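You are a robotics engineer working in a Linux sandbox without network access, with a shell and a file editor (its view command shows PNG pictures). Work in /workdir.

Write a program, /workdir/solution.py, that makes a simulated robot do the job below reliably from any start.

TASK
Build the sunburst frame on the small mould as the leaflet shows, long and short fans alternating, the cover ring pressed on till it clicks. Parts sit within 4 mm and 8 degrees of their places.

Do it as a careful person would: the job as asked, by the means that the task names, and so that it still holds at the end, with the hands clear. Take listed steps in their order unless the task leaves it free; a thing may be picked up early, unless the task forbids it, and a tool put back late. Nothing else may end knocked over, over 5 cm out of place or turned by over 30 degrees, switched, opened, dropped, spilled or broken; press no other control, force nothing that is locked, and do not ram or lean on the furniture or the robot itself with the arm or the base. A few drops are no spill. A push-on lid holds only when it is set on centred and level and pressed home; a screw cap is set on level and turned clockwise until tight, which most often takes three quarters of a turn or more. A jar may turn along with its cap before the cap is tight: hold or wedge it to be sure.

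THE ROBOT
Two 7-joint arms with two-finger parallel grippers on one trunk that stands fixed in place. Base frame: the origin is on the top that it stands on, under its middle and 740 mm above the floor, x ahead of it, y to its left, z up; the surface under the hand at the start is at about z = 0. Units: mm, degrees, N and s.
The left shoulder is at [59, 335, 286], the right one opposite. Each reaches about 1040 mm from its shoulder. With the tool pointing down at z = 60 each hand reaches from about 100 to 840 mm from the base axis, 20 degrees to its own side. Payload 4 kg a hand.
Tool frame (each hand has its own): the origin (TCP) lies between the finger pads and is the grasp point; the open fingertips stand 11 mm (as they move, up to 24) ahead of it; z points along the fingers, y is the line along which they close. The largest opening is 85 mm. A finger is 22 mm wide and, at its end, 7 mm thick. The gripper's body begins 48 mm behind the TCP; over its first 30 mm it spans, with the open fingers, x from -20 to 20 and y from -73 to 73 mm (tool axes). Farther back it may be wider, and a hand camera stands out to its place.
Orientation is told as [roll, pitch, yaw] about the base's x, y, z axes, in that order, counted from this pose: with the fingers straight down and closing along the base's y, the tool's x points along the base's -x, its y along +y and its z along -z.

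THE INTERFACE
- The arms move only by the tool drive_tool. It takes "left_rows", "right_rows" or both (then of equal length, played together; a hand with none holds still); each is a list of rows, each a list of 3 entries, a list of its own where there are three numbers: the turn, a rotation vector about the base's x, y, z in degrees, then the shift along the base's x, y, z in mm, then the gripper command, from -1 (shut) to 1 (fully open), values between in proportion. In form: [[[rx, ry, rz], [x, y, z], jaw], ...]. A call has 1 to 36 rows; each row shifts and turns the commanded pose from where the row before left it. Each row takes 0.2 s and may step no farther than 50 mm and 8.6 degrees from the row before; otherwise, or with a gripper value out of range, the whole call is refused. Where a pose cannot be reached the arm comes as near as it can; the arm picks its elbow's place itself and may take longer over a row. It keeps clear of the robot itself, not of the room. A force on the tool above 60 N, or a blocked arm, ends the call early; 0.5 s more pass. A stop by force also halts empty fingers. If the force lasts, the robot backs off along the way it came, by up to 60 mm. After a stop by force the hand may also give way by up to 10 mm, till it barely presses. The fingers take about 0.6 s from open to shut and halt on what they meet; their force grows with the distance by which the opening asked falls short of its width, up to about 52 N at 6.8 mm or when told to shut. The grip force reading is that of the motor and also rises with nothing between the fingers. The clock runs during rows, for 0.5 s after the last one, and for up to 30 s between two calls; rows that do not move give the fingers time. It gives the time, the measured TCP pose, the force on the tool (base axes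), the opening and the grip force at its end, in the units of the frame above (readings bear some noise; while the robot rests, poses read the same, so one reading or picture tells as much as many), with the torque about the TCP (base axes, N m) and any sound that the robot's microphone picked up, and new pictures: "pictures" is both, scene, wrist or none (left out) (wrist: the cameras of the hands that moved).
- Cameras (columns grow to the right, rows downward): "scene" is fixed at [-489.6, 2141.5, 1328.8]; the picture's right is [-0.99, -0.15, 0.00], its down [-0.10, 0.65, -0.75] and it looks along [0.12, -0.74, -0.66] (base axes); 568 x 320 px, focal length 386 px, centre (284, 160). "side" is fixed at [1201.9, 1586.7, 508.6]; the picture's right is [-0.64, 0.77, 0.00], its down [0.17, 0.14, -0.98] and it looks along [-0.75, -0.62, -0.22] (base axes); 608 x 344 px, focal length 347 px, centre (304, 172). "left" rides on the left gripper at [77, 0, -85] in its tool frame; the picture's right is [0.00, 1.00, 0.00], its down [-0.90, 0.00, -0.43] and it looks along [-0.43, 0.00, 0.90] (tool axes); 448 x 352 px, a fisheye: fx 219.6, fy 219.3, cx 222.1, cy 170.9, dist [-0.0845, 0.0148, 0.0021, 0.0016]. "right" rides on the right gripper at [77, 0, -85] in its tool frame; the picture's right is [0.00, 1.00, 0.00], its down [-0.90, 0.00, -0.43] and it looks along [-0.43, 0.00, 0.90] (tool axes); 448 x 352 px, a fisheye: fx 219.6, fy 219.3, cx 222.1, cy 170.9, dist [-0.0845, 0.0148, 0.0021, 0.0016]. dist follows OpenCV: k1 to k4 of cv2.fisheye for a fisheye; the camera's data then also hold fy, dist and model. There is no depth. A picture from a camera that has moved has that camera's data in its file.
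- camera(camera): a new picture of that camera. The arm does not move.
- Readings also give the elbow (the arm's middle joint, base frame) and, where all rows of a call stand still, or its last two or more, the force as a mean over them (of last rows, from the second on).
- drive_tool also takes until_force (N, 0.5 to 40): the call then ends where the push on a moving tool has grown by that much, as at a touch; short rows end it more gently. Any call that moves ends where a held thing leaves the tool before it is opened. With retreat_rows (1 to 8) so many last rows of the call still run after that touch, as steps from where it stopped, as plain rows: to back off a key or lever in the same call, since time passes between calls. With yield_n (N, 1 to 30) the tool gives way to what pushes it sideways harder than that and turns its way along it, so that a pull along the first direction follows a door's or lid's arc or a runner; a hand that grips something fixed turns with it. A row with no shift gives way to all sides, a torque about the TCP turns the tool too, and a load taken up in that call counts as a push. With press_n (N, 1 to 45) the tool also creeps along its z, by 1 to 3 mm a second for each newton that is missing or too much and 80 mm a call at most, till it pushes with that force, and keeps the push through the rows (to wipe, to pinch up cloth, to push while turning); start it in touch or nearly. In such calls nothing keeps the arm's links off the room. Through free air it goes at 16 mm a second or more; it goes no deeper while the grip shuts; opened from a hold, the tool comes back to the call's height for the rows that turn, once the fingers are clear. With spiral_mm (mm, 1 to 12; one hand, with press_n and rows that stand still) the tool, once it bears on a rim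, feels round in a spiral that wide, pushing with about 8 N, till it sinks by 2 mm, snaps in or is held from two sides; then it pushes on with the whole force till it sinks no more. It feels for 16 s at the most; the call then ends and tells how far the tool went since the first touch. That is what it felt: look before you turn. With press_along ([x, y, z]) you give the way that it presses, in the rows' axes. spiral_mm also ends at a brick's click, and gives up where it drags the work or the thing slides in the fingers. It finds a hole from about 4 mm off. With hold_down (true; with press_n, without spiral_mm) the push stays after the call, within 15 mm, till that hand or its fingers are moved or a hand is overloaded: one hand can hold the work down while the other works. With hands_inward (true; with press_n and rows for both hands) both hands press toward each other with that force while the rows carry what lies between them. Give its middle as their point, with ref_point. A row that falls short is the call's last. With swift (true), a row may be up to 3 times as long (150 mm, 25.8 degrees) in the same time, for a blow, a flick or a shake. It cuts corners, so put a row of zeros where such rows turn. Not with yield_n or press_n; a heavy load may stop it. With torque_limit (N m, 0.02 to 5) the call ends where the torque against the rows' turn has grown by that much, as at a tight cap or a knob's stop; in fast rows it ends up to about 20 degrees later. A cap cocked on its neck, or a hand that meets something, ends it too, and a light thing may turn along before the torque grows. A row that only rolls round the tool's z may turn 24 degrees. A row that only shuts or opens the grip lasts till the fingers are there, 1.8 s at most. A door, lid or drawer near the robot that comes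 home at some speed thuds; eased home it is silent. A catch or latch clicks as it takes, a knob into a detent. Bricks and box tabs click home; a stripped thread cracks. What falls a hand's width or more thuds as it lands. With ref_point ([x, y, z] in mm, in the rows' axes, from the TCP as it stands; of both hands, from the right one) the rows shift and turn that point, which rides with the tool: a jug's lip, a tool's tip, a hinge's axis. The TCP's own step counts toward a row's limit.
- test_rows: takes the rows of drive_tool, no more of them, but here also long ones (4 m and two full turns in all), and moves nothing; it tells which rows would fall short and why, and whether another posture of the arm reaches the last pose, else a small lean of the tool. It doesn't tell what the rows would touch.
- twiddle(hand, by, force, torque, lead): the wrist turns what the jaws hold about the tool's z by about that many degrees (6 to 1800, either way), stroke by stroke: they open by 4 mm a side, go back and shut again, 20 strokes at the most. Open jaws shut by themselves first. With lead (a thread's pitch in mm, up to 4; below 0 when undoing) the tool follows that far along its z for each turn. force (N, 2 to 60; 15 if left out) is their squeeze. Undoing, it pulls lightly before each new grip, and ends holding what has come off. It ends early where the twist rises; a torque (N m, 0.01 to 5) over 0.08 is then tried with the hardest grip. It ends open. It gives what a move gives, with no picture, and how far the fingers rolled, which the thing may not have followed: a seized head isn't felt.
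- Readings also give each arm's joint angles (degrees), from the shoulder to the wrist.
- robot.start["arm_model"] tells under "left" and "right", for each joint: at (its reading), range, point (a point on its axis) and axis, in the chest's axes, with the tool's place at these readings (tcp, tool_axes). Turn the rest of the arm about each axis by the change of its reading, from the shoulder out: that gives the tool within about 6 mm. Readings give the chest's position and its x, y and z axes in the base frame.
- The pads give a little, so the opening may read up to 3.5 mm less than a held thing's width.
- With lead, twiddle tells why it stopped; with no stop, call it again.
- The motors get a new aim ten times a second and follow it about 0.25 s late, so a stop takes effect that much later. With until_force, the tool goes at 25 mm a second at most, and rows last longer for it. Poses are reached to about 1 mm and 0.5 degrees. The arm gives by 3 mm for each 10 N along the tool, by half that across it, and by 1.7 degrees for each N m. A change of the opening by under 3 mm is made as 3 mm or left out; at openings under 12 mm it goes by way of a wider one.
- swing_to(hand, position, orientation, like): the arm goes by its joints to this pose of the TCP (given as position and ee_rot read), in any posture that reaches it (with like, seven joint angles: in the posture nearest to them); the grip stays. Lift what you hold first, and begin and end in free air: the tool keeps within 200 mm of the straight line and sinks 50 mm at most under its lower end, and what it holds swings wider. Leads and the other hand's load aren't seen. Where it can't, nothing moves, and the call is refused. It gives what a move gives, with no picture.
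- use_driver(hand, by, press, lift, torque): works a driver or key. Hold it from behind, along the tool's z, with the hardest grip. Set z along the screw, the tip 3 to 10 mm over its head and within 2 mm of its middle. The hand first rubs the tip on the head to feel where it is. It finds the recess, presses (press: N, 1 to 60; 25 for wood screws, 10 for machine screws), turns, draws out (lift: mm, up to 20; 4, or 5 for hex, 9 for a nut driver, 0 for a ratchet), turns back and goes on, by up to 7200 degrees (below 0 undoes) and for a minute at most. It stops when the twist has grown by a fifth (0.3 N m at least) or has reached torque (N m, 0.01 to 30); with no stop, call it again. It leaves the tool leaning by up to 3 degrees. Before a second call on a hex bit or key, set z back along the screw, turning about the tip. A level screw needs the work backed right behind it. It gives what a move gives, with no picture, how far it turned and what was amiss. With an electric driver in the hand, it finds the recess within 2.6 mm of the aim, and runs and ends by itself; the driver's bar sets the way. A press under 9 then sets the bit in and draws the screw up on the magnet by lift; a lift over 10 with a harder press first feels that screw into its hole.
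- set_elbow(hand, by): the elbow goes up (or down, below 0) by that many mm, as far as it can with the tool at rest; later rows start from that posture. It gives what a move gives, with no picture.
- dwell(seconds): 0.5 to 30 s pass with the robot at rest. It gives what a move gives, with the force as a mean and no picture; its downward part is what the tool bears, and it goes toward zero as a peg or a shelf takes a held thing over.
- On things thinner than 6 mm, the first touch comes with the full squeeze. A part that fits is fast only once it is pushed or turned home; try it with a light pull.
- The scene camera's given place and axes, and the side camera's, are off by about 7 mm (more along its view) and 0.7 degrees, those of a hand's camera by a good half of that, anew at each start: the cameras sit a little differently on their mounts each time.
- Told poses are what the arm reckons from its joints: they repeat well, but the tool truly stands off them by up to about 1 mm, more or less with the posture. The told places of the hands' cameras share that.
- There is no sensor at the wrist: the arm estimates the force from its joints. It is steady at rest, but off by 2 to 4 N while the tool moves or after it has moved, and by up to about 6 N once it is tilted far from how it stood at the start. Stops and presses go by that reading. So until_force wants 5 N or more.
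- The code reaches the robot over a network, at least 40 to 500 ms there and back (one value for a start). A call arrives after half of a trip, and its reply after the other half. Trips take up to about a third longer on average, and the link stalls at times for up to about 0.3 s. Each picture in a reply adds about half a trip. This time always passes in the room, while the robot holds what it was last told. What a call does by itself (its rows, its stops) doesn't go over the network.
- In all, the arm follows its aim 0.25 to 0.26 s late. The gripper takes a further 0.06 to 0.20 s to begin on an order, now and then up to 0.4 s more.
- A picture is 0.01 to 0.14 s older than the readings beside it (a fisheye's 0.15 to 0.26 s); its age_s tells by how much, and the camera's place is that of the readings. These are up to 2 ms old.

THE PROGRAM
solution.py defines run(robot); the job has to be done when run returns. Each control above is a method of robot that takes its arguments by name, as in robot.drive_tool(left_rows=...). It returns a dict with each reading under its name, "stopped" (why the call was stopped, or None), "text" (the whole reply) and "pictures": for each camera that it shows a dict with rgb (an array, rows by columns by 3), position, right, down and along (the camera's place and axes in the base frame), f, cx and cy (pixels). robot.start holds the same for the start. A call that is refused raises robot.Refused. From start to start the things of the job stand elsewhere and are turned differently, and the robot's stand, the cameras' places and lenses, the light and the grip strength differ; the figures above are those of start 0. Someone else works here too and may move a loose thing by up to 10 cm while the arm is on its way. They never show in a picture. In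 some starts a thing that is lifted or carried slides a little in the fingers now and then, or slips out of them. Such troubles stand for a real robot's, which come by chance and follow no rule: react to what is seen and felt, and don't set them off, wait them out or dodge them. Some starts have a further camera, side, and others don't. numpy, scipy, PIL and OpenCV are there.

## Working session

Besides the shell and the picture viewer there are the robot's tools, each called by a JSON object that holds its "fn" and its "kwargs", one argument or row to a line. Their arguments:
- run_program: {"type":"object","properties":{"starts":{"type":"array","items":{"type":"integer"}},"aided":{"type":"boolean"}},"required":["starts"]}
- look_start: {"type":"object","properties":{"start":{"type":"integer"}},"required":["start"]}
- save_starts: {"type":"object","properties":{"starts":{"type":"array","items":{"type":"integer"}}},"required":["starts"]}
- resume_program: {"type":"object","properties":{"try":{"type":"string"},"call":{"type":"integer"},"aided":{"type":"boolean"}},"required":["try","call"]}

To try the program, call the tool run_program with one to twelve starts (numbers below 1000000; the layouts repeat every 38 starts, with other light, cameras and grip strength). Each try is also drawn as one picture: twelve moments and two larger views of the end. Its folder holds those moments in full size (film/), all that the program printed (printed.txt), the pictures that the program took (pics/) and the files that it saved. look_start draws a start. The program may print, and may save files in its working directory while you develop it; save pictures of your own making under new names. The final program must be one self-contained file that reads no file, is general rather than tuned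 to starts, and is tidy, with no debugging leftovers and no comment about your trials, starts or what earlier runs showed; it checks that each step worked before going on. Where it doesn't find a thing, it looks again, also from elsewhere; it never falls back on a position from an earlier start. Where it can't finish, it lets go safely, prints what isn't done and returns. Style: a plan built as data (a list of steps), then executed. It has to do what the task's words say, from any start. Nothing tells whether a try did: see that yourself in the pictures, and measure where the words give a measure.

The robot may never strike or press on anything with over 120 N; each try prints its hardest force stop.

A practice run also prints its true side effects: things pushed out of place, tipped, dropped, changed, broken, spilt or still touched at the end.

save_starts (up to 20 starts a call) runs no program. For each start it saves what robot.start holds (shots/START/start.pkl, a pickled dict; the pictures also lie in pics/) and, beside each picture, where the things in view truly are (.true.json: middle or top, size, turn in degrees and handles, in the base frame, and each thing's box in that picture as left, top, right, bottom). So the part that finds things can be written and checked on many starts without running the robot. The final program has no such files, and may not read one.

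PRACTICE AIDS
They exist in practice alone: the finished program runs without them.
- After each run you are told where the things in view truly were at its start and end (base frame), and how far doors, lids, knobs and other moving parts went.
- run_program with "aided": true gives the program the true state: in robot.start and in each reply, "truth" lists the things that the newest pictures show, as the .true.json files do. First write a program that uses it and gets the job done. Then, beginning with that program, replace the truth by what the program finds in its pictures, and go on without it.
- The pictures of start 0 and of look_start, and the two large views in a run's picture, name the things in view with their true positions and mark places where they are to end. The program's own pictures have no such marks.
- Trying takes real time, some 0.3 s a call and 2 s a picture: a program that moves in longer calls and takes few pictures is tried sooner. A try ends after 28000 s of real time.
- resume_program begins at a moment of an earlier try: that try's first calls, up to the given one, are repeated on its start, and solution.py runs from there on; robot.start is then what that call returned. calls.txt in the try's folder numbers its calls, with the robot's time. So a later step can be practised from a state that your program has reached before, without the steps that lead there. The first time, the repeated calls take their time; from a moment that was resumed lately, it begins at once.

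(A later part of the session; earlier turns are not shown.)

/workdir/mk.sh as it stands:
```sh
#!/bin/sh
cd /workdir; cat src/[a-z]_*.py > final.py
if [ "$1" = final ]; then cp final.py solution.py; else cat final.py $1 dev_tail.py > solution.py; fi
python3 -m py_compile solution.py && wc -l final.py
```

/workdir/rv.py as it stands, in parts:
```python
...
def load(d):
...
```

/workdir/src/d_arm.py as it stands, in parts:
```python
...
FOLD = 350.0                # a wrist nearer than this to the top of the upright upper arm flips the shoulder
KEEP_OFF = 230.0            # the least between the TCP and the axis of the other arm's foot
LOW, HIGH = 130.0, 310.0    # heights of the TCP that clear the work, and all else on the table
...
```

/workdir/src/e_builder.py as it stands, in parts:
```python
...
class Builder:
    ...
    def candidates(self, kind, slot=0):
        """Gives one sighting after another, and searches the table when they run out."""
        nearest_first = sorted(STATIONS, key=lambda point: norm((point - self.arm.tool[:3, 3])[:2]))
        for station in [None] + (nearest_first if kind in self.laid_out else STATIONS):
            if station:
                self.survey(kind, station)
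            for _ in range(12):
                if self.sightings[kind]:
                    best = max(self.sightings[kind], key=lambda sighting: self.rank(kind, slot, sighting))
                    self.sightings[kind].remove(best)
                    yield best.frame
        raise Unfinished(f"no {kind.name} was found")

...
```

```bash
cd /workdir && grep -E "^  #" runs/034_start527/log.txt | cut -c1-200 | tail -22; grep -l "leant" runs/0[23]*/log.txt
```

```text
  #1 t1 l n3 [404.8, 256.3, 360.2] [0.1, 0.1, 0.1] Fz -0.8 op 85.1  
  #2 t9 swing left [394.7, 547.3, 360.1] [0.0, 0.3, -179.9] [-29.5, 11.5, 4.8, 83.7, -1.1, 84.5, 34.2] None
  #3 t10 r n3 [439.0, -136.0, 359.8] [0.0, 0.0, 0.1] Fz -0.7 op 85.1  
  #4 t16 swing right [389.8, -556.0, 360.1] [0.0, 0.1, 179.9] [-30.4, 11.7, 5.4, 83.5, -1.2, 84.8, 35.7] None
  #5 t50 r n31 [301.6, 294.0, 59.9] [-0.1, -7.9, 80.1] Fz 0.2 op 85.1  
  #6 t51 r n2 [301.7, 294.0, 60.4] [-0.1, -7.9, 80.1] Fz 0.2 op 85.1  
  #7 t52 r n2 [287.6, 295.4, 60.0] [-0.1, -7.9, 80.1] Fz 0.2 op 85.1  
  #8 t53 r n2 [271.9, 297.8, 59.6] [0.3, -8.1, 80.0] Fz 0.1 op 85.1  
  #9 t54 r n2 [258.4, 300.1, 60.1] [0.2, -8.2, 80.0] Fz -0.3 op 85.1  
  #10 t55 r n2 [243.1, 301.7, 59.9] [0.2, -8.2, 80.0] Fz -0.1 op 85.1  
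  #11 t58 r n9 [280.3, 264.9, 360.6] [0.2, -8.2, 80.0] Fz -0.2 op 85.1  
  #12 t68 swing right [390.3, -556.1, 360.2] [-0.2, 0.0, -180.0] [-31.4, 11.9, 4.3, 83.2, -1.1, 85.1, 35.7] None
  #13 t74 l n23 [322.2, 289.8, 59.7] [0.1, -8.2, 79.8] Fz -1.0 op 85.1  
  #14 t75 l n2 [321.9, 290.6, 59.9] [0.1, -8.3, 79.9] Fz -0.5 op 85.1  
  #15 t76 l n2 [307.3, 292.5, 60.7] [0.1, -8.3, 79.9] Fz -0.2 op 85.1  
  #16 t77 l n2 [291.8, 295.2, 60.0] [-0.3, -8.1, 80.0] Fz -1.3 op 85.1  
  #17 t79 l n2 [277.8, 297.2, 59.9] [0.1, -7.9, 80.3] Fz -1.5 op 85.1  
  #18 t80 l n2 [277.2, 297.4, 59.8] [0.1, -7.9, 80.2] Fz -1.5 op 85.1  
  #19 t82 l n10 [399.5, 254.8, 360.3] [0.2, -7.8, 80.0] Fz -1.0 op 85.1  
  #20 t87 swing left [394.9, 546.9, 360.1] [-0.1, 0.1, 179.8] [-34.2, 11.7, -1.4, 83.5, 0.4, 84.7, 33.0] None
runs/023_start185/log.txt
runs/025_start185/log.txt
```

```bash
cd /workdir && cp -r src src_old9 && sed -i 's/^KEEP_OFF = 230.0 /KEEP_OFF = 190.0 /' src/d_arm.py && sed -i 's/no {kind.name} was found"/no {kind.name} was found within reach"/' src/e_builder.py && ./mk.sh && diff -r src src_old9; cat rep.sh; cat err.py | head -40
```

```text
1189 final.py
diff -r src/d_arm.py src_old9/d_arm.py
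7c7
< KEEP_OFF = 190.0            # the least between the TCP and the axis of the other arm's foot
---
> KEEP_OFF = 230.0            # the least between the TCP and the axis of the other arm's foot
diff -r src/e_builder.py src_old9/e_builder.py
236c236
<         raise Unfinished(f"no {kind.name} was found within reach")
---
>         raise Unfinished(f"no {kind.name} was found")
#!/bin/sh
# rep.sh N : setbacks of a batch
for d in /workdir/runs/$(printf %03d $1)_*; do printf "== %s: " $(basename $d); grep '\*\* ' $d/log.txt | sed 's/  \*\* //; s/setback //; s/stopped in row.*hand): //; s/; the commanded.*//; s/ y-*[0-9.]* t[0-9.]*\]/]/; s/\.[0-9]//g; s/the //g; s/ fan//' | grep -v '^dropped' | tr '\n' ';' | cut -c1-${2:-900}; echo; done
import sys,numpy as np
V=lambda s:np.array(s.split(','),float)
h=lambda a:np.array([np.cos(np.radians(a)),np.sin(np.radians(a))])
RL,RS=101.0,91.0
rad=[[],[]];offs=[]
for l in open(sys.argv[1]):
    a,b,L,S=[p.split() for p in l.split('|')]
    m=V(a[1]);hoop=V(b[0]);ring=V(b[1]);out=[]
    fans=[(V(f),RL,0) for f in L]+[(V(f),RS,1) for f in S]
    for name,c,y0 in (('ring',ring[:2],ring[2]),('mould',m,0.0),('mould+ringturn',m,ring[2])):
        e=[];t=[]
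        for f,r,k in fans:
            ang=y0+22.5*round((f[2]-y0)/22.5)
            e.append(np.linalg.norm(f[:2]-c-r*h(ang)));t.append(abs(f[2]-ang))
            if name=='ring': rad[k].append((f[:2]-c)@h(ang))
        out.append(f'{name}: {max(e):.1f}mm {max(t):.1f}deg')
    cen=np.mean([f[:2] for f,r,k in fans[:8]],0);offs.append(np.r_[cen-m,ring[:2]-m,hoop-m])
    print(a[0],f'hoop {np.linalg.norm(hoop-m):.1f} ring {np.linalg.norm(ring[:2]-m):.1f} |',' | '.join(out),'| fans centre',np.round(cen-m,1))
print('radii',[(round(np.mean(r),2),round(np.std(r),2)) for r in rad],'mean offsets fans/ring/hoop',np.round(np.mean(offs,0),2))
```

{"fn": "run_program", "kwargs": {
  "starts": [527,565,603,641,536,539,542,545,558,559,561,562]
}}

```text
start 527: the program ran to its end; ended at 843 s after 454 calls; force stops 0; side effects: none; picture: runs/035_start527/film.png
truly, at the start (base frame, mm): outer hoop middle [428.0, -392.0, 15.0], turned 90.0 degrees; slotted ring middle [428.0, -392.0, 18.0], turned 90.0 degrees; long ray fan middle [627.0, 166.0, 22.0], turned 90.0 degrees; long ray fan middle [585.0, 166.0, 22.0], turned 90.0 degrees; long ray fan middle [543.0, 166.0, 22.0], turned 90.0 degrees; long ray fan middle [501.0, 166.0, 22.0], turned 90.0 degrees; long ray fan middle [459.0, 166.0, 22.0], turned 90.0 degrees; long ray fan middle [417.0, 166.0, 22.0], turned 90.0 degrees; long ray fan middle [375.0, 166.0, 22.0], turned 90.0 degrees; long ray fan middle [333.0, 166.0, 22.0], turned 90.0 degrees; short ray fan middle [627.0, 296.0, 22.0], turned 90.0 degrees; short ray fan middle [585.0, 296.0, 22.0], turned 90.0 degrees; short ray fan middle [543.0, 296.0, 22.0], turned 90.0 degrees; short ray fan middle [501.0, 296.0, 22.0], turned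 90.0 degrees; short ray fan middle [459.0, 296.0, 22.0], turned 90.0 degrees; short ray fan middle [417.0, 296.0, 22.0], turned 90.0 degrees
truly, at the end (base frame, mm): outer hoop middle [456.0, -70.0, 60.0], turned 90.0 degrees; slotted ring middle [455.0, -69.0, 66.0], turned 90.0 degrees; long ray fan middle [384.0, 2.0, 68.0], turned 136.0 degrees; long ray fan middle [455.0, 32.0, 68.0], turned 91.0 degrees; long ray fan middle [355.0, -69.0, 68.0], turned 180.0 degrees; long ray fan middle [455.0, -170.0, 68.0], turned -90.0 degrees; long ray fan middle [383.0, -140.0, 68.0], turned -135.0 degrees; long ray fan middle [525.0, -140.0, 68.0], turned -46.0 degrees; long ray fan middle [555.0, -69.0, 68.0], turned 0.0 degrees; long ray fan middle [526.0, 2.0, 68.0], turned 45.0 degrees; short ray fan middle [420.0, 15.0, 68.0], turned 113.0 degrees; short ray fan middle [539.0, -34.0, 68.0], turned 23.0 degrees; short ray fan middle [372.0, -35.0, 68.0], turned 158.0 degrees; short ray fan middle [489.0, -153.0, 68.0], turned -68.0 degrees; short ray fan middle [371.0, -104.0, 68.0], turned -157.0 degrees; short ray fan middle [539.0, -103.0, 68.0], turned -22.0 degrees
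The sunburst frame is built.

start 565: the program ran to its end; ended at 1005 s after 479 calls; force stops 0; side effects: none; picture: runs/035_start565/film.png
truly, at the start (base frame, mm): outer hoop middle [428.0, -392.0, 15.0], turned 90.0 degrees; slotted ring middle [428.0, -392.0, 18.0], turned 90.0 degrees; long ray fan middle [627.0, 165.0, 22.0], turned 90.0 degrees; long ray fan middle [585.0, 165.0, 22.0], turned 90.0 degrees; long ray fan middle [543.0, 165.0, 22.0], turned 90.0 degrees; long ray fan middle [501.0, 165.0, 22.0], turned 90.0 degrees; long ray fan middle [459.0, 165.0, 22.0], turned 90.0 degrees; long ray fan middle [417.0, 165.0, 22.0], turned 90.0 degrees; long ray fan middle [375.0, 165.0, 22.0], turned 90.0 degrees; long ray fan middle [333.0, 165.0, 22.0], turned 90.0 degrees; short ray fan middle [627.0, 296.0, 22.0], turned 90.0 degrees; short ray fan middle [585.0, 296.0, 22.0], turned 90.0 degrees; short ray fan middle [543.0, 296.0, 22.0], turned 90.0 degrees; short ray fan middle [501.0, 295.0, 22.0], turned 90.0 degrees; short ray fan middle [459.0, 295.0, 22.0], turned 90.0 degrees; short ray fan middle [417.0, 295.0, 22.0], turned 90.0 degrees
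truly, at the end (base frame, mm): outer hoop middle [455.0, -70.0, 60.0], turned 90.0 degrees; slotted ring middle [455.0, -69.0, 66.0], turned 90.0 degrees; long ray fan middle [384.0, 1.0, 68.0], turned 135.0 degrees; long ray fan middle [356.0, -69.0, 68.0], turned 180.0 degrees; long ray fan middle [455.0, 32.0, 68.0], turned 89.0 degrees; long ray fan middle [526.0, 2.0, 68.0], turned 45.0 degrees; long ray fan middle [556.0, -69.0, 68.0], turned 0.0 degrees; long ray fan middle [384.0, -140.0, 68.0], turned -135.0 degrees; long ray fan middle [456.0, -169.0, 68.0], turned -89.0 degrees; long ray fan middle [526.0, -139.0, 68.0], turned -44.0 degrees; short ray fan middle [371.0, -104.0, 68.0], turned -158.0 degrees; short ray fan middle [372.0, -35.0, 68.0], turned 157.0 degrees; short ray fan middle [421.0, 14.0, 68.0], turned 113.0 degrees; short ray fan middle [421.0, -152.0, 68.0], turned -112.0 degrees; short ray fan middle [539.0, -104.0, 68.0], turned -22.0 degrees; short ray fan middle [490.0, -154.0, 68.0], turned -66.0 degrees
The sunburst frame is built.

start 603: the program ran to its end; ended at 938 s after 454 calls; force stops 0; side effects: none; picture: runs/035_start603/film.png
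truly, at the start (base frame, mm): outer hoop middle [428.0, -392.0, 15.0], turned 90.0 degrees; slotted ring middle [428.0, -392.0, 18.0], turned 90.0 degrees; long ray fan middle [627.0, 166.0, 22.0], turned 90.0 degrees; long ray fan middle [585.0, 166.0, 22.0], turned 90.0 degrees; long ray fan middle [543.0, 166.0, 22.0], turned 90.0 degrees; long ray fan middle [501.0, 166.0, 22.0], turned 90.0 degrees; long ray fan middle [459.0, 166.0, 22.0], turned 90.0 degrees; long ray fan middle [417.0, 166.0, 22.0], turned 90.0 degrees; long ray fan middle [375.0, 166.0, 22.0], turned 90.0 degrees; long ray fan middle [333.0, 166.0, 22.0], turned 90.0 degrees; short ray fan middle [627.0, 296.0, 22.0], turned 90.0 degrees; short ray fan middle [585.0, 296.0, 22.0], turned 90.0 degrees; short ray fan middle [543.0, 296.0, 22.0], turned 90.0 degrees; short ray fan middle [501.0, 296.0, 22.0], turned 90.0 degrees; short ray fan middle [459.0, 296.0, 22.0], turned 90.0 degrees; short ray fan middle [417.0, 296.0, 22.0], turned 90.0 degrees
truly, at the end (base frame, mm): outer hoop middle [456.0, -70.0, 60.0], turned 90.0 degrees; slotted ring middle [454.0, -69.0, 66.0], turned 90.0 degrees; long ray fan middle [384.0, -140.0, 68.0], turned -134.0 degrees; long ray fan middle [354.0, -70.0, 68.0], turned -179.0 degrees; long ray fan middle [383.0, 3.0, 68.0], turned 135.0 degrees; long ray fan middle [456.0, 31.0, 68.0], turned 89.0 degrees; long ray fan middle [526.0, -141.0, 68.0], turned -45.0 degrees; long ray fan middle [454.0, -170.0, 68.0], turned -91.0 degrees; long ray fan middle [526.0, 2.0, 68.0], turned 44.0 degrees; long ray fan middle [556.0, -69.0, 68.0], turned 0.0 degrees; short ray fan middle [539.0, -34.0, 68.0], turned 21.0 degrees; short ray fan middle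 [539.0, -104.0, 68.0], turned -23.0 degrees; short ray fan middle [421.0, 14.0, 68.0], turned 112.0 degrees; short ray fan middle [420.0, -153.0, 68.0], turned -112.0 degrees; short ray fan middle [371.0, -34.0, 68.0], turned 157.0 degrees; short ray fan middle [490.0, -154.0, 68.0], turned -67.0 degrees
The sunburst frame is built.

start 641: the program ran to its end; ended at 871 s after 453 calls; force stops 0; side effects: none; picture: runs/035_start641/film.png
truly, at the start (base frame, mm): outer hoop middle [428.0, -392.0, 15.0], turned 90.0 degrees; slotted ring middle [428.0, -392.0, 18.0], turned 90.0 degrees; long ray fan middle [627.0, 166.0, 22.0], turned 90.0 degrees; long ray fan middle [585.0, 166.0, 22.0], turned 90.0 degrees; long ray fan middle [543.0, 166.0, 22.0], turned 90.0 degrees; long ray fan middle [501.0, 166.0, 22.0], turned 90.0 degrees; long ray fan middle [459.0, 166.0, 22.0], turned 90.0 degrees; long ray fan middle [417.0, 166.0, 22.0], turned 90.0 degrees; long ray fan middle [375.0, 166.0, 22.0], turned 90.0 degrees; long ray fan middle [333.0, 166.0, 22.0], turned 90.0 degrees; short ray fan middle [627.0, 296.0, 22.0], turned 90.0 degrees; short ray fan middle [585.0, 296.0, 22.0], turned 90.0 degrees; short ray fan middle [543.0, 296.0, 22.0], turned 90.0 degrees; short ray fan middle [501.0, 296.0, 22.0], turned 90.0 degrees; short ray fan middle [459.0, 296.0, 22.0], turned 90.0 degrees; short ray fan middle [417.0, 296.0, 22.0], turned 90.0 degrees
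truly, at the end (base frame, mm): outer hoop middle [456.0, -71.0, 60.0], turned 90.0 degrees; slotted ring middle [456.0, -69.0, 66.0], turned 90.0 degrees; long ray fan middle [384.0, -142.0, 68.0], turned -134.0 degrees; long ray fan middle [355.0, -70.0, 68.0], turned -179.0 degrees; long ray fan middle [455.0, 32.0, 68.0], turned 91.0 degrees; long ray fan middle [384.0, 2.0, 68.0], turned 136.0 degrees; long ray fan middle [456.0, -170.0, 68.0], turned -90.0 degrees; long ray fan middle [527.0, 2.0, 68.0], turned 45.0 degrees; long ray fan middle [528.0, -142.0, 68.0], turned -45.0 degrees; long ray fan middle [557.0, -70.0, 68.0], turned -1.0 degrees; short ray fan middle [421.0, 14.0, 68.0], turned 113.0 degrees; short ray fan middle [540.0, -104.0, 68.0], turned -22.0 degrees; short ray fan middle [371.0, -35.0, 68.0], turned 159.0 degrees; short ray fan middle [539.0, -35.0, 68.0], turned 22.0 degrees; short ray fan middle [371.0, -104.0, 68.0], turned -157.0 degrees; short ray fan middle [491.0, -154.0, 68.0], turned -67.0 degrees
The sunburst frame is built.

start 536: the program ran to its end; ended at 749 s after 430 calls; force stops 0; side effects: none; picture: runs/035_start536/film.png
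truly, at the start (base frame, mm): outer hoop middle [528.0, -342.0, 15.0], turned 90.0 degrees; slotted ring middle [528.0, -342.0, 18.0], turned 90.0 degrees; long ray fan middle [727.0, 216.0, 22.0], turned 90.0 degrees; long ray fan middle [685.0, 216.0, 22.0], turned 90.0 degrees; long ray fan middle [643.0, 216.0, 22.0], turned 90.0 degrees; long ray fan middle [601.0, 216.0, 22.0], turned 90.0 degrees; long ray fan middle [559.0, 216.0, 22.0], turned 90.0 degrees; long ray fan middle [517.0, 216.0, 22.0], turned 90.0 degrees; long ray fan middle [475.0, 216.0, 22.0], turned 90.0 degrees; long ray fan middle [433.0, 216.0, 22.0], turned 90.0 degrees; short ray fan middle [727.0, 346.0, 22.0], turned 90.0 degrees; short ray fan middle [685.0, 346.0, 22.0], turned 90.0 degrees; short ray fan middle [643.0, 346.0, 22.0], turned 90.0 degrees; short ray fan middle [601.0, 346.0, 22.0], turned 90.0 degrees; short ray fan middle [559.0, 346.0, 22.0], turned 90.0 degrees; short ray fan middle [517.0, 346.0, 22.0], turned 90.0 degrees
truly, at the end (base frame, mm): outer hoop middle [557.0, -20.0, 60.0], turned 90.0 degrees; slotted ring middle [554.0, -19.0, 66.0], turned 90.0 degrees; long ray fan middle [484.0, -90.0, 68.0], turned -134.0 degrees; long ray fan middle [454.0, -20.0, 68.0], turned -179.0 degrees; long ray fan middle [483.0, 52.0, 68.0], turned 135.0 degrees; long ray fan middle [554.0, 81.0, 68.0], turned 89.0 degrees; long ray fan middle [554.0, -119.0, 68.0], turned -90.0 degrees; long ray fan middle [626.0, -90.0, 68.0], turned -44.0 degrees; long ray fan middle [656.0, -19.0, 68.0], turned -1.0 degrees; long ray fan middle [625.0, 51.0, 68.0], turned 44.0 degrees; short ray fan middle [520.0, 64.0, 68.0], turned 112.0 degrees; short ray fan middle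 [471.0, -54.0, 68.0], turned -157.0 degrees; short ray fan middle [471.0, 15.0, 68.0], turned 158.0 degrees; short ray fan middle [520.0, -103.0, 68.0], turned -111.0 degrees; short ray fan middle [639.0, 16.0, 68.0], turned 22.0 degrees; short ray fan middle [589.0, -104.0, 68.0], turned -68.0 degrees
The sunburst frame is built.

start 539: the program ran to its end; ended at 860 s after 425 calls; force stops 0; side effects: none; picture: runs/035_start539/film.png
truly, at the start (base frame, mm): outer hoop middle [528.0, -342.0, 15.0], turned 90.0 degrees; slotted ring middle [528.0, -342.0, 18.0], turned 90.0 degrees; long ray fan middle [727.0, 215.0, 22.0], turned 90.0 degrees; long ray fan middle [685.0, 215.0, 22.0], turned 90.0 degrees; long ray fan middle [643.0, 215.0, 22.0], turned 90.0 degrees; long ray fan middle [601.0, 215.0, 22.0], turned 90.0 degrees; long ray fan middle [559.0, 215.0, 22.0], turned 90.0 degrees; long ray fan middle [517.0, 215.0, 22.0], turned 90.0 degrees; long ray fan middle [475.0, 215.0, 22.0], turned 90.0 degrees; long ray fan middle [433.0, 215.0, 22.0], turned 90.0 degrees; short ray fan middle [727.0, 346.0, 22.0], turned 90.0 degrees; short ray fan middle [685.0, 346.0, 22.0], turned 90.0 degrees; short ray fan middle [643.0, 346.0, 22.0], turned 90.0 degrees; short ray fan middle [601.0, 345.0, 22.0], turned 90.0 degrees; short ray fan middle [559.0, 345.0, 22.0], turned 90.0 degrees; short ray fan middle [517.0, 345.0, 22.0], turned 90.0 degrees
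truly, at the end (base frame, mm): outer hoop middle [555.0, -19.0, 60.0], turned 90.0 degrees; slotted ring middle [555.0, -19.0, 66.0], turned 90.0 degrees; long ray fan middle [453.0, -19.0, 68.0], turned -180.0 degrees; long ray fan middle [483.0, 52.0, 68.0], turned 136.0 degrees; long ray fan middle [555.0, 82.0, 68.0], turned 90.0 degrees; long ray fan middle [485.0, -90.0, 68.0], turned -133.0 degrees; long ray fan middle [555.0, -118.0, 68.0], turned -90.0 degrees; long ray fan middle [626.0, -90.0, 68.0], turned -45.0 degrees; long ray fan middle [656.0, -19.0, 68.0], turned -1.0 degrees; long ray fan middle [626.0, 52.0, 68.0], turned 44.0 degrees; short ray fan middle [638.0, 15.0, 68.0], turned 22.0 degrees; short ray fan middle [638.0, -54.0, 68.0], turned -23.0 degrees; short ray fan middle [590.0, -102.0, 68.0], turned -67.0 degrees; short ray fan middle [521.0, -102.0, 68.0], turned -111.0 degrees; short ray fan middle [521.0, 65.0, 68.0], turned 112.0 degrees; short ray fan middle [472.0, -53.0, 68.0], turned -156.0 degrees
The sunburst frame is built.

start 542: the program ran to its end; ended at 755 s after 428 calls; force stops 0; side effects: none; picture: runs/035_start542/film.png
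truly, at the start (base frame, mm): outer hoop middle [478.0, -342.0, 15.0], turned 90.0 degrees; slotted ring middle [478.0, -342.0, 18.0], turned 90.0 degrees; long ray fan middle [677.0, 215.0, 22.0], turned 90.0 degrees; long ray fan middle [635.0, 215.0, 22.0], turned 90.0 degrees; long ray fan middle [593.0, 215.0, 22.0], turned 90.0 degrees; long ray fan middle [551.0, 215.0, 22.0], turned 90.0 degrees; long ray fan middle [509.0, 215.0, 22.0], turned 90.0 degrees; long ray fan middle [467.0, 215.0, 22.0], turned 90.0 degrees; long ray fan middle [425.0, 215.0, 22.0], turned 90.0 degrees; long ray fan middle [383.0, 215.0, 22.0], turned 90.0 degrees; short ray fan middle [677.0, 345.0, 22.0], turned 90.0 degrees; short ray fan middle [635.0, 345.0, 22.0], turned 90.0 degrees; short ray fan middle [593.0, 345.0, 22.0], turned 90.0 degrees; short ray fan middle [551.0, 345.0, 22.0], turned 90.0 degrees; short ray fan middle [509.0, 345.0, 22.0], turned 90.0 degrees; short ray fan middle [467.0, 345.0, 22.0], turned 90.0 degrees
truly, at the end (base frame, mm): outer hoop middle [506.0, -20.0, 60.0], turned 90.0 degrees; slotted ring middle [504.0, -20.0, 66.0], turned 90.0 degrees; long ray fan middle [433.0, -91.0, 68.0], turned -135.0 degrees; long ray fan middle [404.0, -20.0, 68.0], turned 180.0 degrees; long ray fan middle [433.0, 51.0, 68.0], turned 135.0 degrees; long ray fan middle [504.0, 80.0, 68.0], turned 90.0 degrees; long ray fan middle [504.0, -121.0, 68.0], turned -89.0 degrees; long ray fan middle [575.0, -91.0, 68.0], turned -45.0 degrees; long ray fan middle [605.0, -19.0, 68.0], turned 1.0 degrees; long ray fan middle [575.0, 52.0, 68.0], turned 45.0 degrees; short ray fan middle [589.0, 16.0, 68.0], turned 23.0 degrees; short ray fan middle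 [588.0, -55.0, 68.0], turned -22.0 degrees; short ray fan middle [539.0, -104.0, 68.0], turned -66.0 degrees; short ray fan middle [469.0, -103.0, 68.0], turned -112.0 degrees; short ray fan middle [421.0, 15.0, 68.0], turned 157.0 degrees; short ray fan middle [469.0, 64.0, 68.0], turned 112.0 degrees
The sunburst frame is built.

start 545: the program ran to its end; ended at 804 s after 427 calls; force stops 0; side effects: none; picture: runs/035_start545/film.png
truly, at the start (base frame, mm): outer hoop middle [528.0, -342.0, 15.0], turned 90.0 degrees; slotted ring middle [528.0, -342.0, 18.0], turned 90.0 degrees; long ray fan middle [727.0, 216.0, 22.0], turned 90.0 degrees; long ray fan middle [685.0, 216.0, 22.0], turned 90.0 degrees; long ray fan middle [643.0, 216.0, 22.0], turned 90.0 degrees; long ray fan middle [601.0, 216.0, 22.0], turned 90.0 degrees; long ray fan middle [559.0, 216.0, 22.0], turned 90.0 degrees; long ray fan middle [517.0, 216.0, 22.0], turned 90.0 degrees; long ray fan middle [475.0, 216.0, 22.0], turned 90.0 degrees; long ray fan middle [433.0, 216.0, 22.0], turned 90.0 degrees; short ray fan middle [727.0, 346.0, 22.0], turned 90.0 degrees; short ray fan middle [685.0, 346.0, 22.0], turned 90.0 degrees; short ray fan middle [643.0, 346.0, 22.0], turned 90.0 degrees; short ray fan middle [601.0, 346.0, 22.0], turned 90.0 degrees; short ray fan middle [559.0, 346.0, 22.0], turned 90.0 degrees; short ray fan middle [517.0, 346.0, 22.0], turned 90.0 degrees
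truly, at the end (base frame, mm): outer hoop middle [556.0, -20.0, 60.0], turned 90.0 degrees; slotted ring middle [555.0, -20.0, 66.0], turned 90.0 degrees; long ray fan middle [482.0, -92.0, 68.0], turned -135.0 degrees; long ray fan middle [453.0, -20.0, 68.0], turned -179.0 degrees; long ray fan middle [483.0, 52.0, 68.0], turned 135.0 degrees; long ray fan middle [555.0, 82.0, 68.0], turned 89.0 degrees; long ray fan middle [555.0, -121.0, 68.0], turned -89.0 degrees; long ray fan middle [627.0, -92.0, 68.0], turned -45.0 degrees; long ray fan middle [657.0, -20.0, 68.0], turned 0.0 degrees; long ray fan middle [627.0, 52.0, 68.0], turned 44.0 degrees; short ray fan middle [520.0, 65.0, 68.0], turned 112.0 degrees; short ray fan middle [640.0, -55.0, 68.0], turned -22.0 degrees; short ray fan middle [470.0, 15.0, 68.0], turned 157.0 degrees; short ray fan middle [639.0, 15.0, 68.0], turned 22.0 degrees; short ray fan middle [471.0, -54.0, 68.0], turned -157.0 degrees; short ray fan middle [590.0, -104.0, 68.0], turned -66.0 degrees
The sunburst frame is built.

start 558: the program ran to its end; ended at 818 s after 432 calls; force stops 0; side effects: none; picture: runs/035_start558/film.png
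truly, at the start (base frame, mm): outer hoop middle [528.0, -342.0, 15.0], turned 90.0 degrees; slotted ring middle [528.0, -342.0, 18.0], turned 90.0 degrees; long ray fan middle [727.0, 215.0, 22.0], turned 90.0 degrees; long ray fan middle [685.0, 215.0, 22.0], turned 90.0 degrees; long ray fan middle [643.0, 215.0, 22.0], turned 90.0 degrees; long ray fan middle [601.0, 215.0, 22.0], turned 90.0 degrees; long ray fan middle [559.0, 215.0, 22.0], turned 90.0 degrees; long ray fan middle [517.0, 215.0, 22.0], turned 90.0 degrees; long ray fan middle [475.0, 215.0, 22.0], turned 90.0 degrees; long ray fan middle [433.0, 215.0, 22.0], turned 90.0 degrees; short ray fan middle [727.0, 346.0, 22.0], turned 90.0 degrees; short ray fan middle [685.0, 346.0, 22.0], turned 90.0 degrees; short ray fan middle [643.0, 346.0, 22.0], turned 90.0 degrees; short ray fan middle [601.0, 345.0, 22.0], turned 90.0 degrees; short ray fan middle [559.0, 345.0, 22.0], turned 90.0 degrees; short ray fan middle [517.0, 345.0, 22.0], turned 90.0 degrees
truly, at the end (base frame, mm): outer hoop middle [557.0, -20.0, 60.0], turned 90.0 degrees; slotted ring middle [555.0, -19.0, 66.0], turned 90.0 degrees; long ray fan middle [484.0, -90.0, 68.0], turned -135.0 degrees; long ray fan middle [455.0, -19.0, 68.0], turned -179.0 degrees; long ray fan middle [484.0, 52.0, 68.0], turned 135.0 degrees; long ray fan middle [555.0, 81.0, 68.0], turned 90.0 degrees; long ray fan middle [555.0, -120.0, 68.0], turned -90.0 degrees; long ray fan middle [626.0, -90.0, 68.0], turned -46.0 degrees; long ray fan middle [657.0, -19.0, 68.0], turned -1.0 degrees; long ray fan middle [627.0, 52.0, 68.0], turned 44.0 degrees; short ray fan middle [640.0, 16.0, 68.0], turned 21.0 degrees; short ray fan middle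 [639.0, -54.0, 68.0], turned -24.0 degrees; short ray fan middle [591.0, -103.0, 68.0], turned -68.0 degrees; short ray fan middle [520.0, -104.0, 68.0], turned -112.0 degrees; short ray fan middle [520.0, 64.0, 68.0], turned 113.0 degrees; short ray fan middle [471.0, -54.0, 68.0], turned -156.0 degrees
The sunburst frame is built.

start 559: the program ran to its end; ended at 807 s after 449 calls; force stops 0; side effects: none; picture: runs/035_start559/film.png
truly, at the start (base frame, mm): outer hoop middle [528.0, -342.0, 15.0], turned 90.0 degrees; slotted ring middle [528.0, -342.0, 18.0], turned 90.0 degrees; long ray fan middle [727.0, 215.0, 22.0], turned 90.0 degrees; long ray fan middle [685.0, 215.0, 22.0], turned 90.0 degrees; long ray fan middle [643.0, 215.0, 22.0], turned 90.0 degrees; long ray fan middle [601.0, 215.0, 22.0], turned 90.0 degrees; long ray fan middle [559.0, 215.0, 22.0], turned 90.0 degrees; long ray fan middle [517.0, 215.0, 22.0], turned 90.0 degrees; long ray fan middle [475.0, 215.0, 22.0], turned 90.0 degrees; long ray fan middle [433.0, 215.0, 22.0], turned 90.0 degrees; short ray fan middle [727.0, 346.0, 22.0], turned 90.0 degrees; short ray fan middle [685.0, 346.0, 22.0], turned 90.0 degrees; short ray fan middle [643.0, 346.0, 22.0], turned 90.0 degrees; short ray fan middle [601.0, 345.0, 22.0], turned 90.0 degrees; short ray fan middle [559.0, 345.0, 22.0], turned 90.0 degrees; short ray fan middle [517.0, 345.0, 22.0], turned 90.0 degrees
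truly, at the end (base frame, mm): outer hoop middle [556.0, -20.0, 60.0], turned 90.0 degrees; slotted ring middle [556.0, -20.0, 66.0], turned 90.0 degrees; long ray fan middle [484.0, -92.0, 68.0], turned -135.0 degrees; long ray fan middle [454.0, -20.0, 68.0], turned -180.0 degrees; long ray fan middle [484.0, 51.0, 68.0], turned 135.0 degrees; long ray fan middle [555.0, 81.0, 68.0], turned 91.0 degrees; long ray fan middle [555.0, -122.0, 68.0], turned -90.0 degrees; long ray fan middle [627.0, -91.0, 68.0], turned -45.0 degrees; long ray fan middle [656.0, -20.0, 68.0], turned 1.0 degrees; long ray fan middle [627.0, 52.0, 68.0], turned 45.0 degrees; short ray fan middle [520.0, 63.0, 68.0], turned 113.0 degrees; short ray fan middle [471.0, -55.0, 68.0], turned -158.0 degrees; short ray fan middle [471.0, 15.0, 68.0], turned 158.0 degrees; short ray fan middle [520.0, -105.0, 68.0], turned -112.0 degrees; short ray fan middle [590.0, -104.0, 68.0], turned -67.0 degrees; short ray fan middle [639.0, 14.0, 68.0], turned 22.0 degrees
The sunburst frame is built.

start 561: the program ran to its end; ended at 780 s after 425 calls; force stops 0; side effects: none; picture: runs/035_start561/film.png
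truly, at the start (base frame, mm): outer hoop middle [528.0, -342.0, 15.0], turned 90.0 degrees; slotted ring middle [528.0, -342.0, 18.0], turned 90.0 degrees; long ray fan middle [727.0, 216.0, 22.0], turned 90.0 degrees; long ray fan middle [685.0, 216.0, 22.0], turned 90.0 degrees; long ray fan middle [643.0, 216.0, 22.0], turned 90.0 degrees; long ray fan middle [601.0, 216.0, 22.0], turned 90.0 degrees; long ray fan middle [559.0, 216.0, 22.0], turned 90.0 degrees; long ray fan middle [517.0, 216.0, 22.0], turned 90.0 degrees; long ray fan middle [475.0, 216.0, 22.0], turned 90.0 degrees; long ray fan middle [433.0, 216.0, 22.0], turned 90.0 degrees; short ray fan middle [727.0, 346.0, 22.0], turned 90.0 degrees; short ray fan middle [685.0, 346.0, 22.0], turned 90.0 degrees; short ray fan middle [643.0, 346.0, 22.0], turned 90.0 degrees; short ray fan middle [601.0, 346.0, 22.0], turned 90.0 degrees; short ray fan middle [559.0, 346.0, 22.0], turned 90.0 degrees; short ray fan middle [517.0, 346.0, 22.0], turned 90.0 degrees
truly, at the end (base frame, mm): outer hoop middle [557.0, -21.0, 60.0], turned 90.0 degrees; slotted ring middle [556.0, -18.0, 66.0], turned 90.0 degrees; long ray fan middle [484.0, -90.0, 68.0], turned -135.0 degrees; long ray fan middle [455.0, -19.0, 68.0], turned -179.0 degrees; long ray fan middle [484.0, 53.0, 68.0], turned 135.0 degrees; long ray fan middle [556.0, 81.0, 68.0], turned 90.0 degrees; long ray fan middle [555.0, -120.0, 68.0], turned -91.0 degrees; long ray fan middle [626.0, -91.0, 68.0], turned -47.0 degrees; long ray fan middle [656.0, -19.0, 68.0], turned -1.0 degrees; long ray fan middle [628.0, 53.0, 68.0], turned 44.0 degrees; short ray fan middle [521.0, 64.0, 68.0], turned 112.0 degrees; short ray fan middle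 [641.0, 16.0, 68.0], turned 22.0 degrees; short ray fan middle [472.0, 16.0, 68.0], turned 158.0 degrees; short ray fan middle [639.0, -53.0, 68.0], turned -24.0 degrees; short ray fan middle [472.0, -54.0, 68.0], turned -156.0 degrees; short ray fan middle [590.0, -103.0, 68.0], turned -69.0 degrees
The sunburst frame is built.

start 562: the program ran to its end; ended at 851 s after 425 calls; force stops 0; side effects: none; picture: runs/035_start562/film.png
truly, at the start (base frame, mm): outer hoop middle [478.0, -342.0, 15.0], turned 90.0 degrees; slotted ring middle [478.0, -342.0, 18.0], turned 90.0 degrees; long ray fan middle [677.0, 215.0, 22.0], turned 90.0 degrees; long ray fan middle [635.0, 215.0, 22.0], turned 90.0 degrees; long ray fan middle [593.0, 215.0, 22.0], turned 90.0 degrees; long ray fan middle [551.0, 215.0, 22.0], turned 90.0 degrees; long ray fan middle [509.0, 215.0, 22.0], turned 90.0 degrees; long ray fan middle [467.0, 215.0, 22.0], turned 90.0 degrees; long ray fan middle [425.0, 215.0, 22.0], turned 90.0 degrees; long ray fan middle [383.0, 215.0, 22.0], turned 90.0 degrees; short ray fan middle [677.0, 346.0, 22.0], turned 90.0 degrees; short ray fan middle [635.0, 346.0, 22.0], turned 90.0 degrees; short ray fan middle [593.0, 346.0, 22.0], turned 90.0 degrees; short ray fan middle [551.0, 345.0, 22.0], turned 90.0 degrees; short ray fan middle [509.0, 345.0, 22.0], turned 90.0 degrees; short ray fan middle [467.0, 345.0, 22.0], turned 90.0 degrees
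truly, at the end (base frame, mm): outer hoop middle [506.0, -21.0, 60.0], turned 90.0 degrees; slotted ring middle [504.0, -20.0, 66.0], turned 90.0 degrees; long ray fan middle [403.0, -21.0, 68.0], turned -180.0 degrees; long ray fan middle [433.0, 51.0, 68.0], turned 135.0 degrees; long ray fan middle [504.0, 80.0, 68.0], turned 90.0 degrees; long ray fan middle [433.0, -93.0, 68.0], turned -134.0 degrees; long ray fan middle [504.0, -122.0, 68.0], turned -90.0 degrees; long ray fan middle [577.0, -94.0, 68.0], turned -46.0 degrees; long ray fan middle [606.0, -20.0, 68.0], turned 0.0 degrees; long ray fan middle [577.0, 51.0, 68.0], turned 44.0 degrees; short ray fan middle [590.0, 15.0, 68.0], turned 23.0 degrees; short ray fan middle [420.0, -56.0, 68.0], turned -156.0 degrees; short ray fan middle [420.0, 14.0, 68.0], turned 158.0 degrees; short ray fan middle [470.0, 64.0, 68.0], turned 113.0 degrees; short ray fan middle [539.0, -104.0, 68.0], turned -68.0 degrees; short ray fan middle [469.0, -105.0, 68.0], turned -112.0 degrees
The sunburst frame is built.
```

```bash
cd /workdir && ./rep.sh 35 600; grep -l leant runs/035*/log.txt; grep -c "^put" runs/035*/log.txt | tr '\n' ' '; n=$(grep -n -E "did not get around" runs/035_start527/log.txt | head -1 | cut -d: -f1); sed -n "$((n-3)),$((n+45))p" runs/035_start527/log.txt | grep -v camera | cut -c1-170
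```

```text
== 035_start527: fingers did not get around short;

== 035_start536: 
== 035_start539: 
== 035_start542: 
== 035_start545: 
== 035_start558: 
== 035_start559: fingers did not get around short;

== 035_start561: 
== 035_start562: 
== 035_start565: fingers did not get around short;

== 035_start603: fingers did not get around short;

== 035_start641: fingers did not get around short;

runs/035_start527/log.txt:19 runs/035_start536/log.txt:19 runs/035_start539/log.txt:19 runs/035_start542/log.txt:19 runs/035_start545/log.txt:19 runs/035_start558/log.txt:19 runs/035_start559/log.txt:19 runs/035_start561/log.txt:19 runs/035_start562/log.txt:19 runs/035_start565/log.txt:19 runs/035_start603/log.txt:19 runs/035_start641/log.txt:19   #354 t636 r n3 [295.8, 277.0, 58.4] [0.0, -0.1, 99.5] Fz -1.3 op 19.2  
  #355 t639 r n9 until_force=8 [296.1, 277.6, 33.1] [0.0, 0.0, 99.5] Fz -0.5 op 19.2 stopped in row 9 (right hand): the force on the tool changed by as much as was asked;
  #356 t641 r n6 until_force=20 [273.0, 273.4, 24.8] [0.0, -0.1, 99.5] Fz -0.8 op 19.2  
  ** setback the fingers did not get around the short fan
  !! take Setback('the fingers did not get around the short fan')
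  #357 t642 r n2 [273.2, 273.5, 24.8] [0.1, -0.1, 99.5] Fz -0.9 op 19.2  
  #358 t643 r n4 [273.7, 273.9, 45.7] [0.0, -0.1, 99.5] Fz -1.4 op 19.2  
comb short fan 15 [272.37525529 281.81636222  30.55798571]
  #359 t646 r n9 [256.9, 225.5, 360.0] [0.0, -0.1, 99.5] Fz 0.4 op 19.2  
  #360 t656 swing right [389.8, -556.0, 360.1] [-0.1, -0.1, -180.0] [-33.4, 11.9, 1.5, 83.2, -0.3, 85.0, 35.0] None
  #361 t660 l n13 [353.7, 332.8, 200.1] [-0.2, -0.1, -180.0] Fz -1.0 op 85.1  
  #363 t662 l n6 [332.2, 217.6, 200.1] [0.1, 0.1, -179.9] Fz -0.6 op 85.1  
  #365 t664 l n4 [342.4, 247.2, 200.2] [0.2, 0.1, -179.9] Fz 0.6 op 85.1  
   measure sits short fan [471.0 -27.1 69.0 y66.8 t0.0] d [-1.1 -0.6  1. ] [ 0.   0.  -0.8] sup 0.00 0.19 0.16
  !! not seated short fan 15
note_strays short fan [272.37525529 281.81636222  30.55798571]
   detect short fan 0.87[274.3 264.5 16.7 y83.6 t8.0]
find short fan 15
  #367 t673 l n6 [399.6, 231.2, 360.2] [0.0, 0.0, 179.9] Fz -0.9 op 85.1  
  #368 t677 swing left [394.5, 547.7, 360.2] [0.3, 0.1, 180.0] [-30.7, 11.8, 3.6, 83.3, -1.1, 85.0, 34.4] None
  #369 t684 r n29 [262.7, 295.4, 120.3] [0.0, 6.0, 83.8] Fz -0.2 op 24.3  
   detect short fan 0.70[270.1 262.5 7.9 y80.1 t0.0]
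   measure far short fan [270.4 264.5 15.5 y80.7 t7.6] d [-0.4  1.6 -0.5] [ 0.1 -0.4 -2.9] sup 0.80
  #371 t686 r n5 [311.6, 277.6, 121.1] [0.1, 6.2, 83.5] Fz -1.4 op 24.3  
  #373 t688 r n5 [225.6, 304.8, 121.1] [0.0, 6.2, 83.5] Fz -1.2 op 24.3  
   detect short fan 0.79[270.9 263.7 4.4 y81.2 t4.7] 0.42[362.9 318.7 20.5 y178.3 t9.2]
  #375 t693 r n6 [276.6, 300.6, 60.2] [0.1, -2.3, 81.2] Fz 0.0 op 19.2  
   measure find short fan [271.0 263.7 4.4 y81.2 t5.7] d [ 0.1 -0.  -0.1] [-1.2 -0.   0. ] sup 0.81 0.79 0.72 0.93
take short fan [271.0 263.7 4.4 y81.2 t5.7] [37.5 0.0 15.2 y180.0 t0.0] 3
  #377 t694 r n2 [276.1, 300.1, 58.1] [0.0, -2.3, 81.2] Fz 0.4 op 19.2  
  #378 t697 r n9 until_force=8 [276.7, 300.2, 25.6] [0.1, -2.2, 81.2] Fz -0.6 op 19.2  
  #379 t698 r n2 [276.7, 300.3, 25.8] [0.1, -2.2, 81.2] Fz -0.4 op 11.6  
  #380 t700 r n3 [275.9, 300.3, 38.1] [0.0, -2.3, 81.2] Fz -1.5 op 11.6  
  #381 t702 r n8 [276.7, 300.7, 140.4] [0.2, 0.0, 81.2] Fz -1.8 op 11.6  
lay_on_rack short fan 3 [37.8 0.0 20.0 y180.0 t0.1]
lay_down short fan [373.7 288.2 41.7 y-90.0 t0.1]
  #382 t704 r n9 [373.8, 288.5, 72.1] [0.1, 0.0, 90.0] Fz 0.4 op 11.6  
  #383 t707 r n10 until_force=6 [374.4, 288.4, 43.9] [0.1, 0.1, 90.0] Fz -0.3 op 11.6 stopped in row 10 (right hand): the force on the tool changed by as much as was aske
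  #384 t708 r n2 [374.5, 288.5, 44.0] [0.1, 0.1, 90.0] Fz -0.2 op 19.2  
  #385 t710 r n4 [373.9, 288.4, 65.0] [0.1, 0.1, 90.0] Fz -0.1 op 19.2  
find short fan 15
  #386 t711 r n5 [347.6, 291.0, 137.1] [0.1, 0.1, 90.0] Fz -0.3 op 24.3  
```

View /workdir/runs/035_start527/film.png

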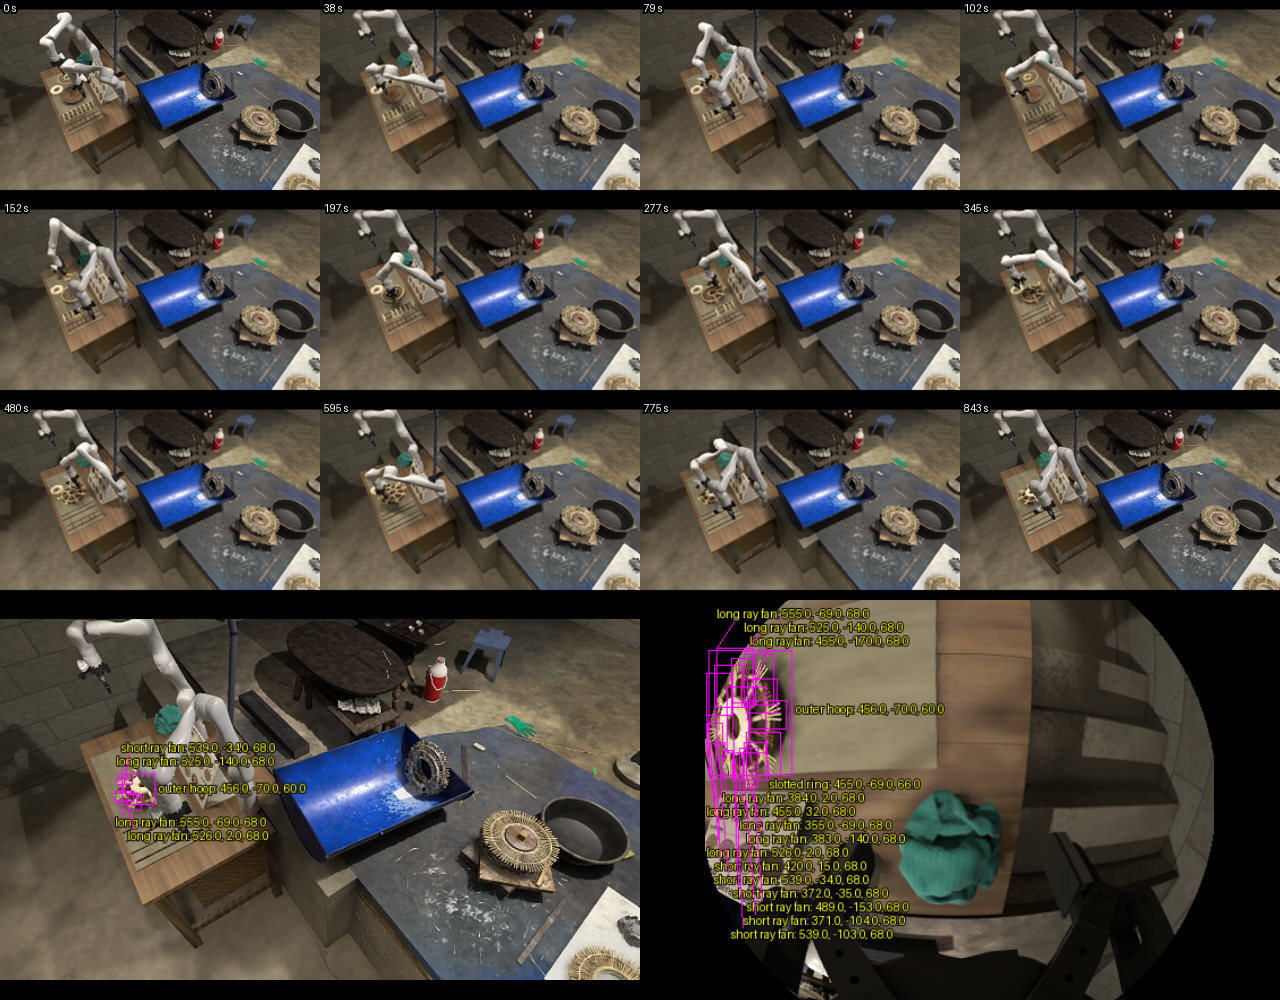

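```bash
cd /workdir && ls shots | tr '\n' ' '; echo; python3 - <<'E'
import json,glob,collections
names=collections.Counter()
for f in sorted(glob.glob('/workdir/shots/*/pics/*.true.json'))[:400]:
    j=json.load(open(f))
    things=j if isinstance(j,list) else j.get('things',j)
    for t in things: names[t.get('name')]+=1
print(names)
E
ls runs/035_start527/pics | tail -60 | grep png | head -30 | tr '\n' ' '
```

```text
0 1 10 11 12 13 14 15 16 17 18 19 2 20 21 22 23 24 25 26 27 28 29 3 30 31 32 33 34 35 36 37 4 5 6 7 8 9 
Counter({'long ray fan': 1216, 'short ray fan': 912, 'outer hoop': 152, 'slotted ring': 152})
389_right.png 391_right.png 407_left.png 410_left.png 412_left.png 416_right.png 418_right.png 420_right.png 422_right.png 434_right.png 436_right.png 442_right.png 450_right.png 452_right.png 454_right.png 456_right.png 458_right.png 460_right.png 462_right.png 468_right.png 470_right.png 478_right.png 480_right.png 482_right.png 484_right.png 486_right.png 496_right.png 498_right.png 500_right.png 502_right.png 
```

```bash
cd /workdir && python3 - <<'E'
import cv2,glob,numpy as np
ps=sorted(p for p in glob.glob('runs/035_start527/pics/*_right.png') if 370<int(p.split('/')[-1][:3])<395)
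print(ps)
ims=[cv2.imread(p) for p in ps[:4]]
a=np.vstack([np.hstack(ims[:2]),np.hstack(ims[2:4])])
cv2.imwrite('v/near_foot.png',a)
E
```

```text
['runs/035_start527/pics/385_right.png', 'runs/035_start527/pics/387_right.png', 'runs/035_start527/pics/389_right.png', 'runs/035_start527/pics/391_right.png']
```

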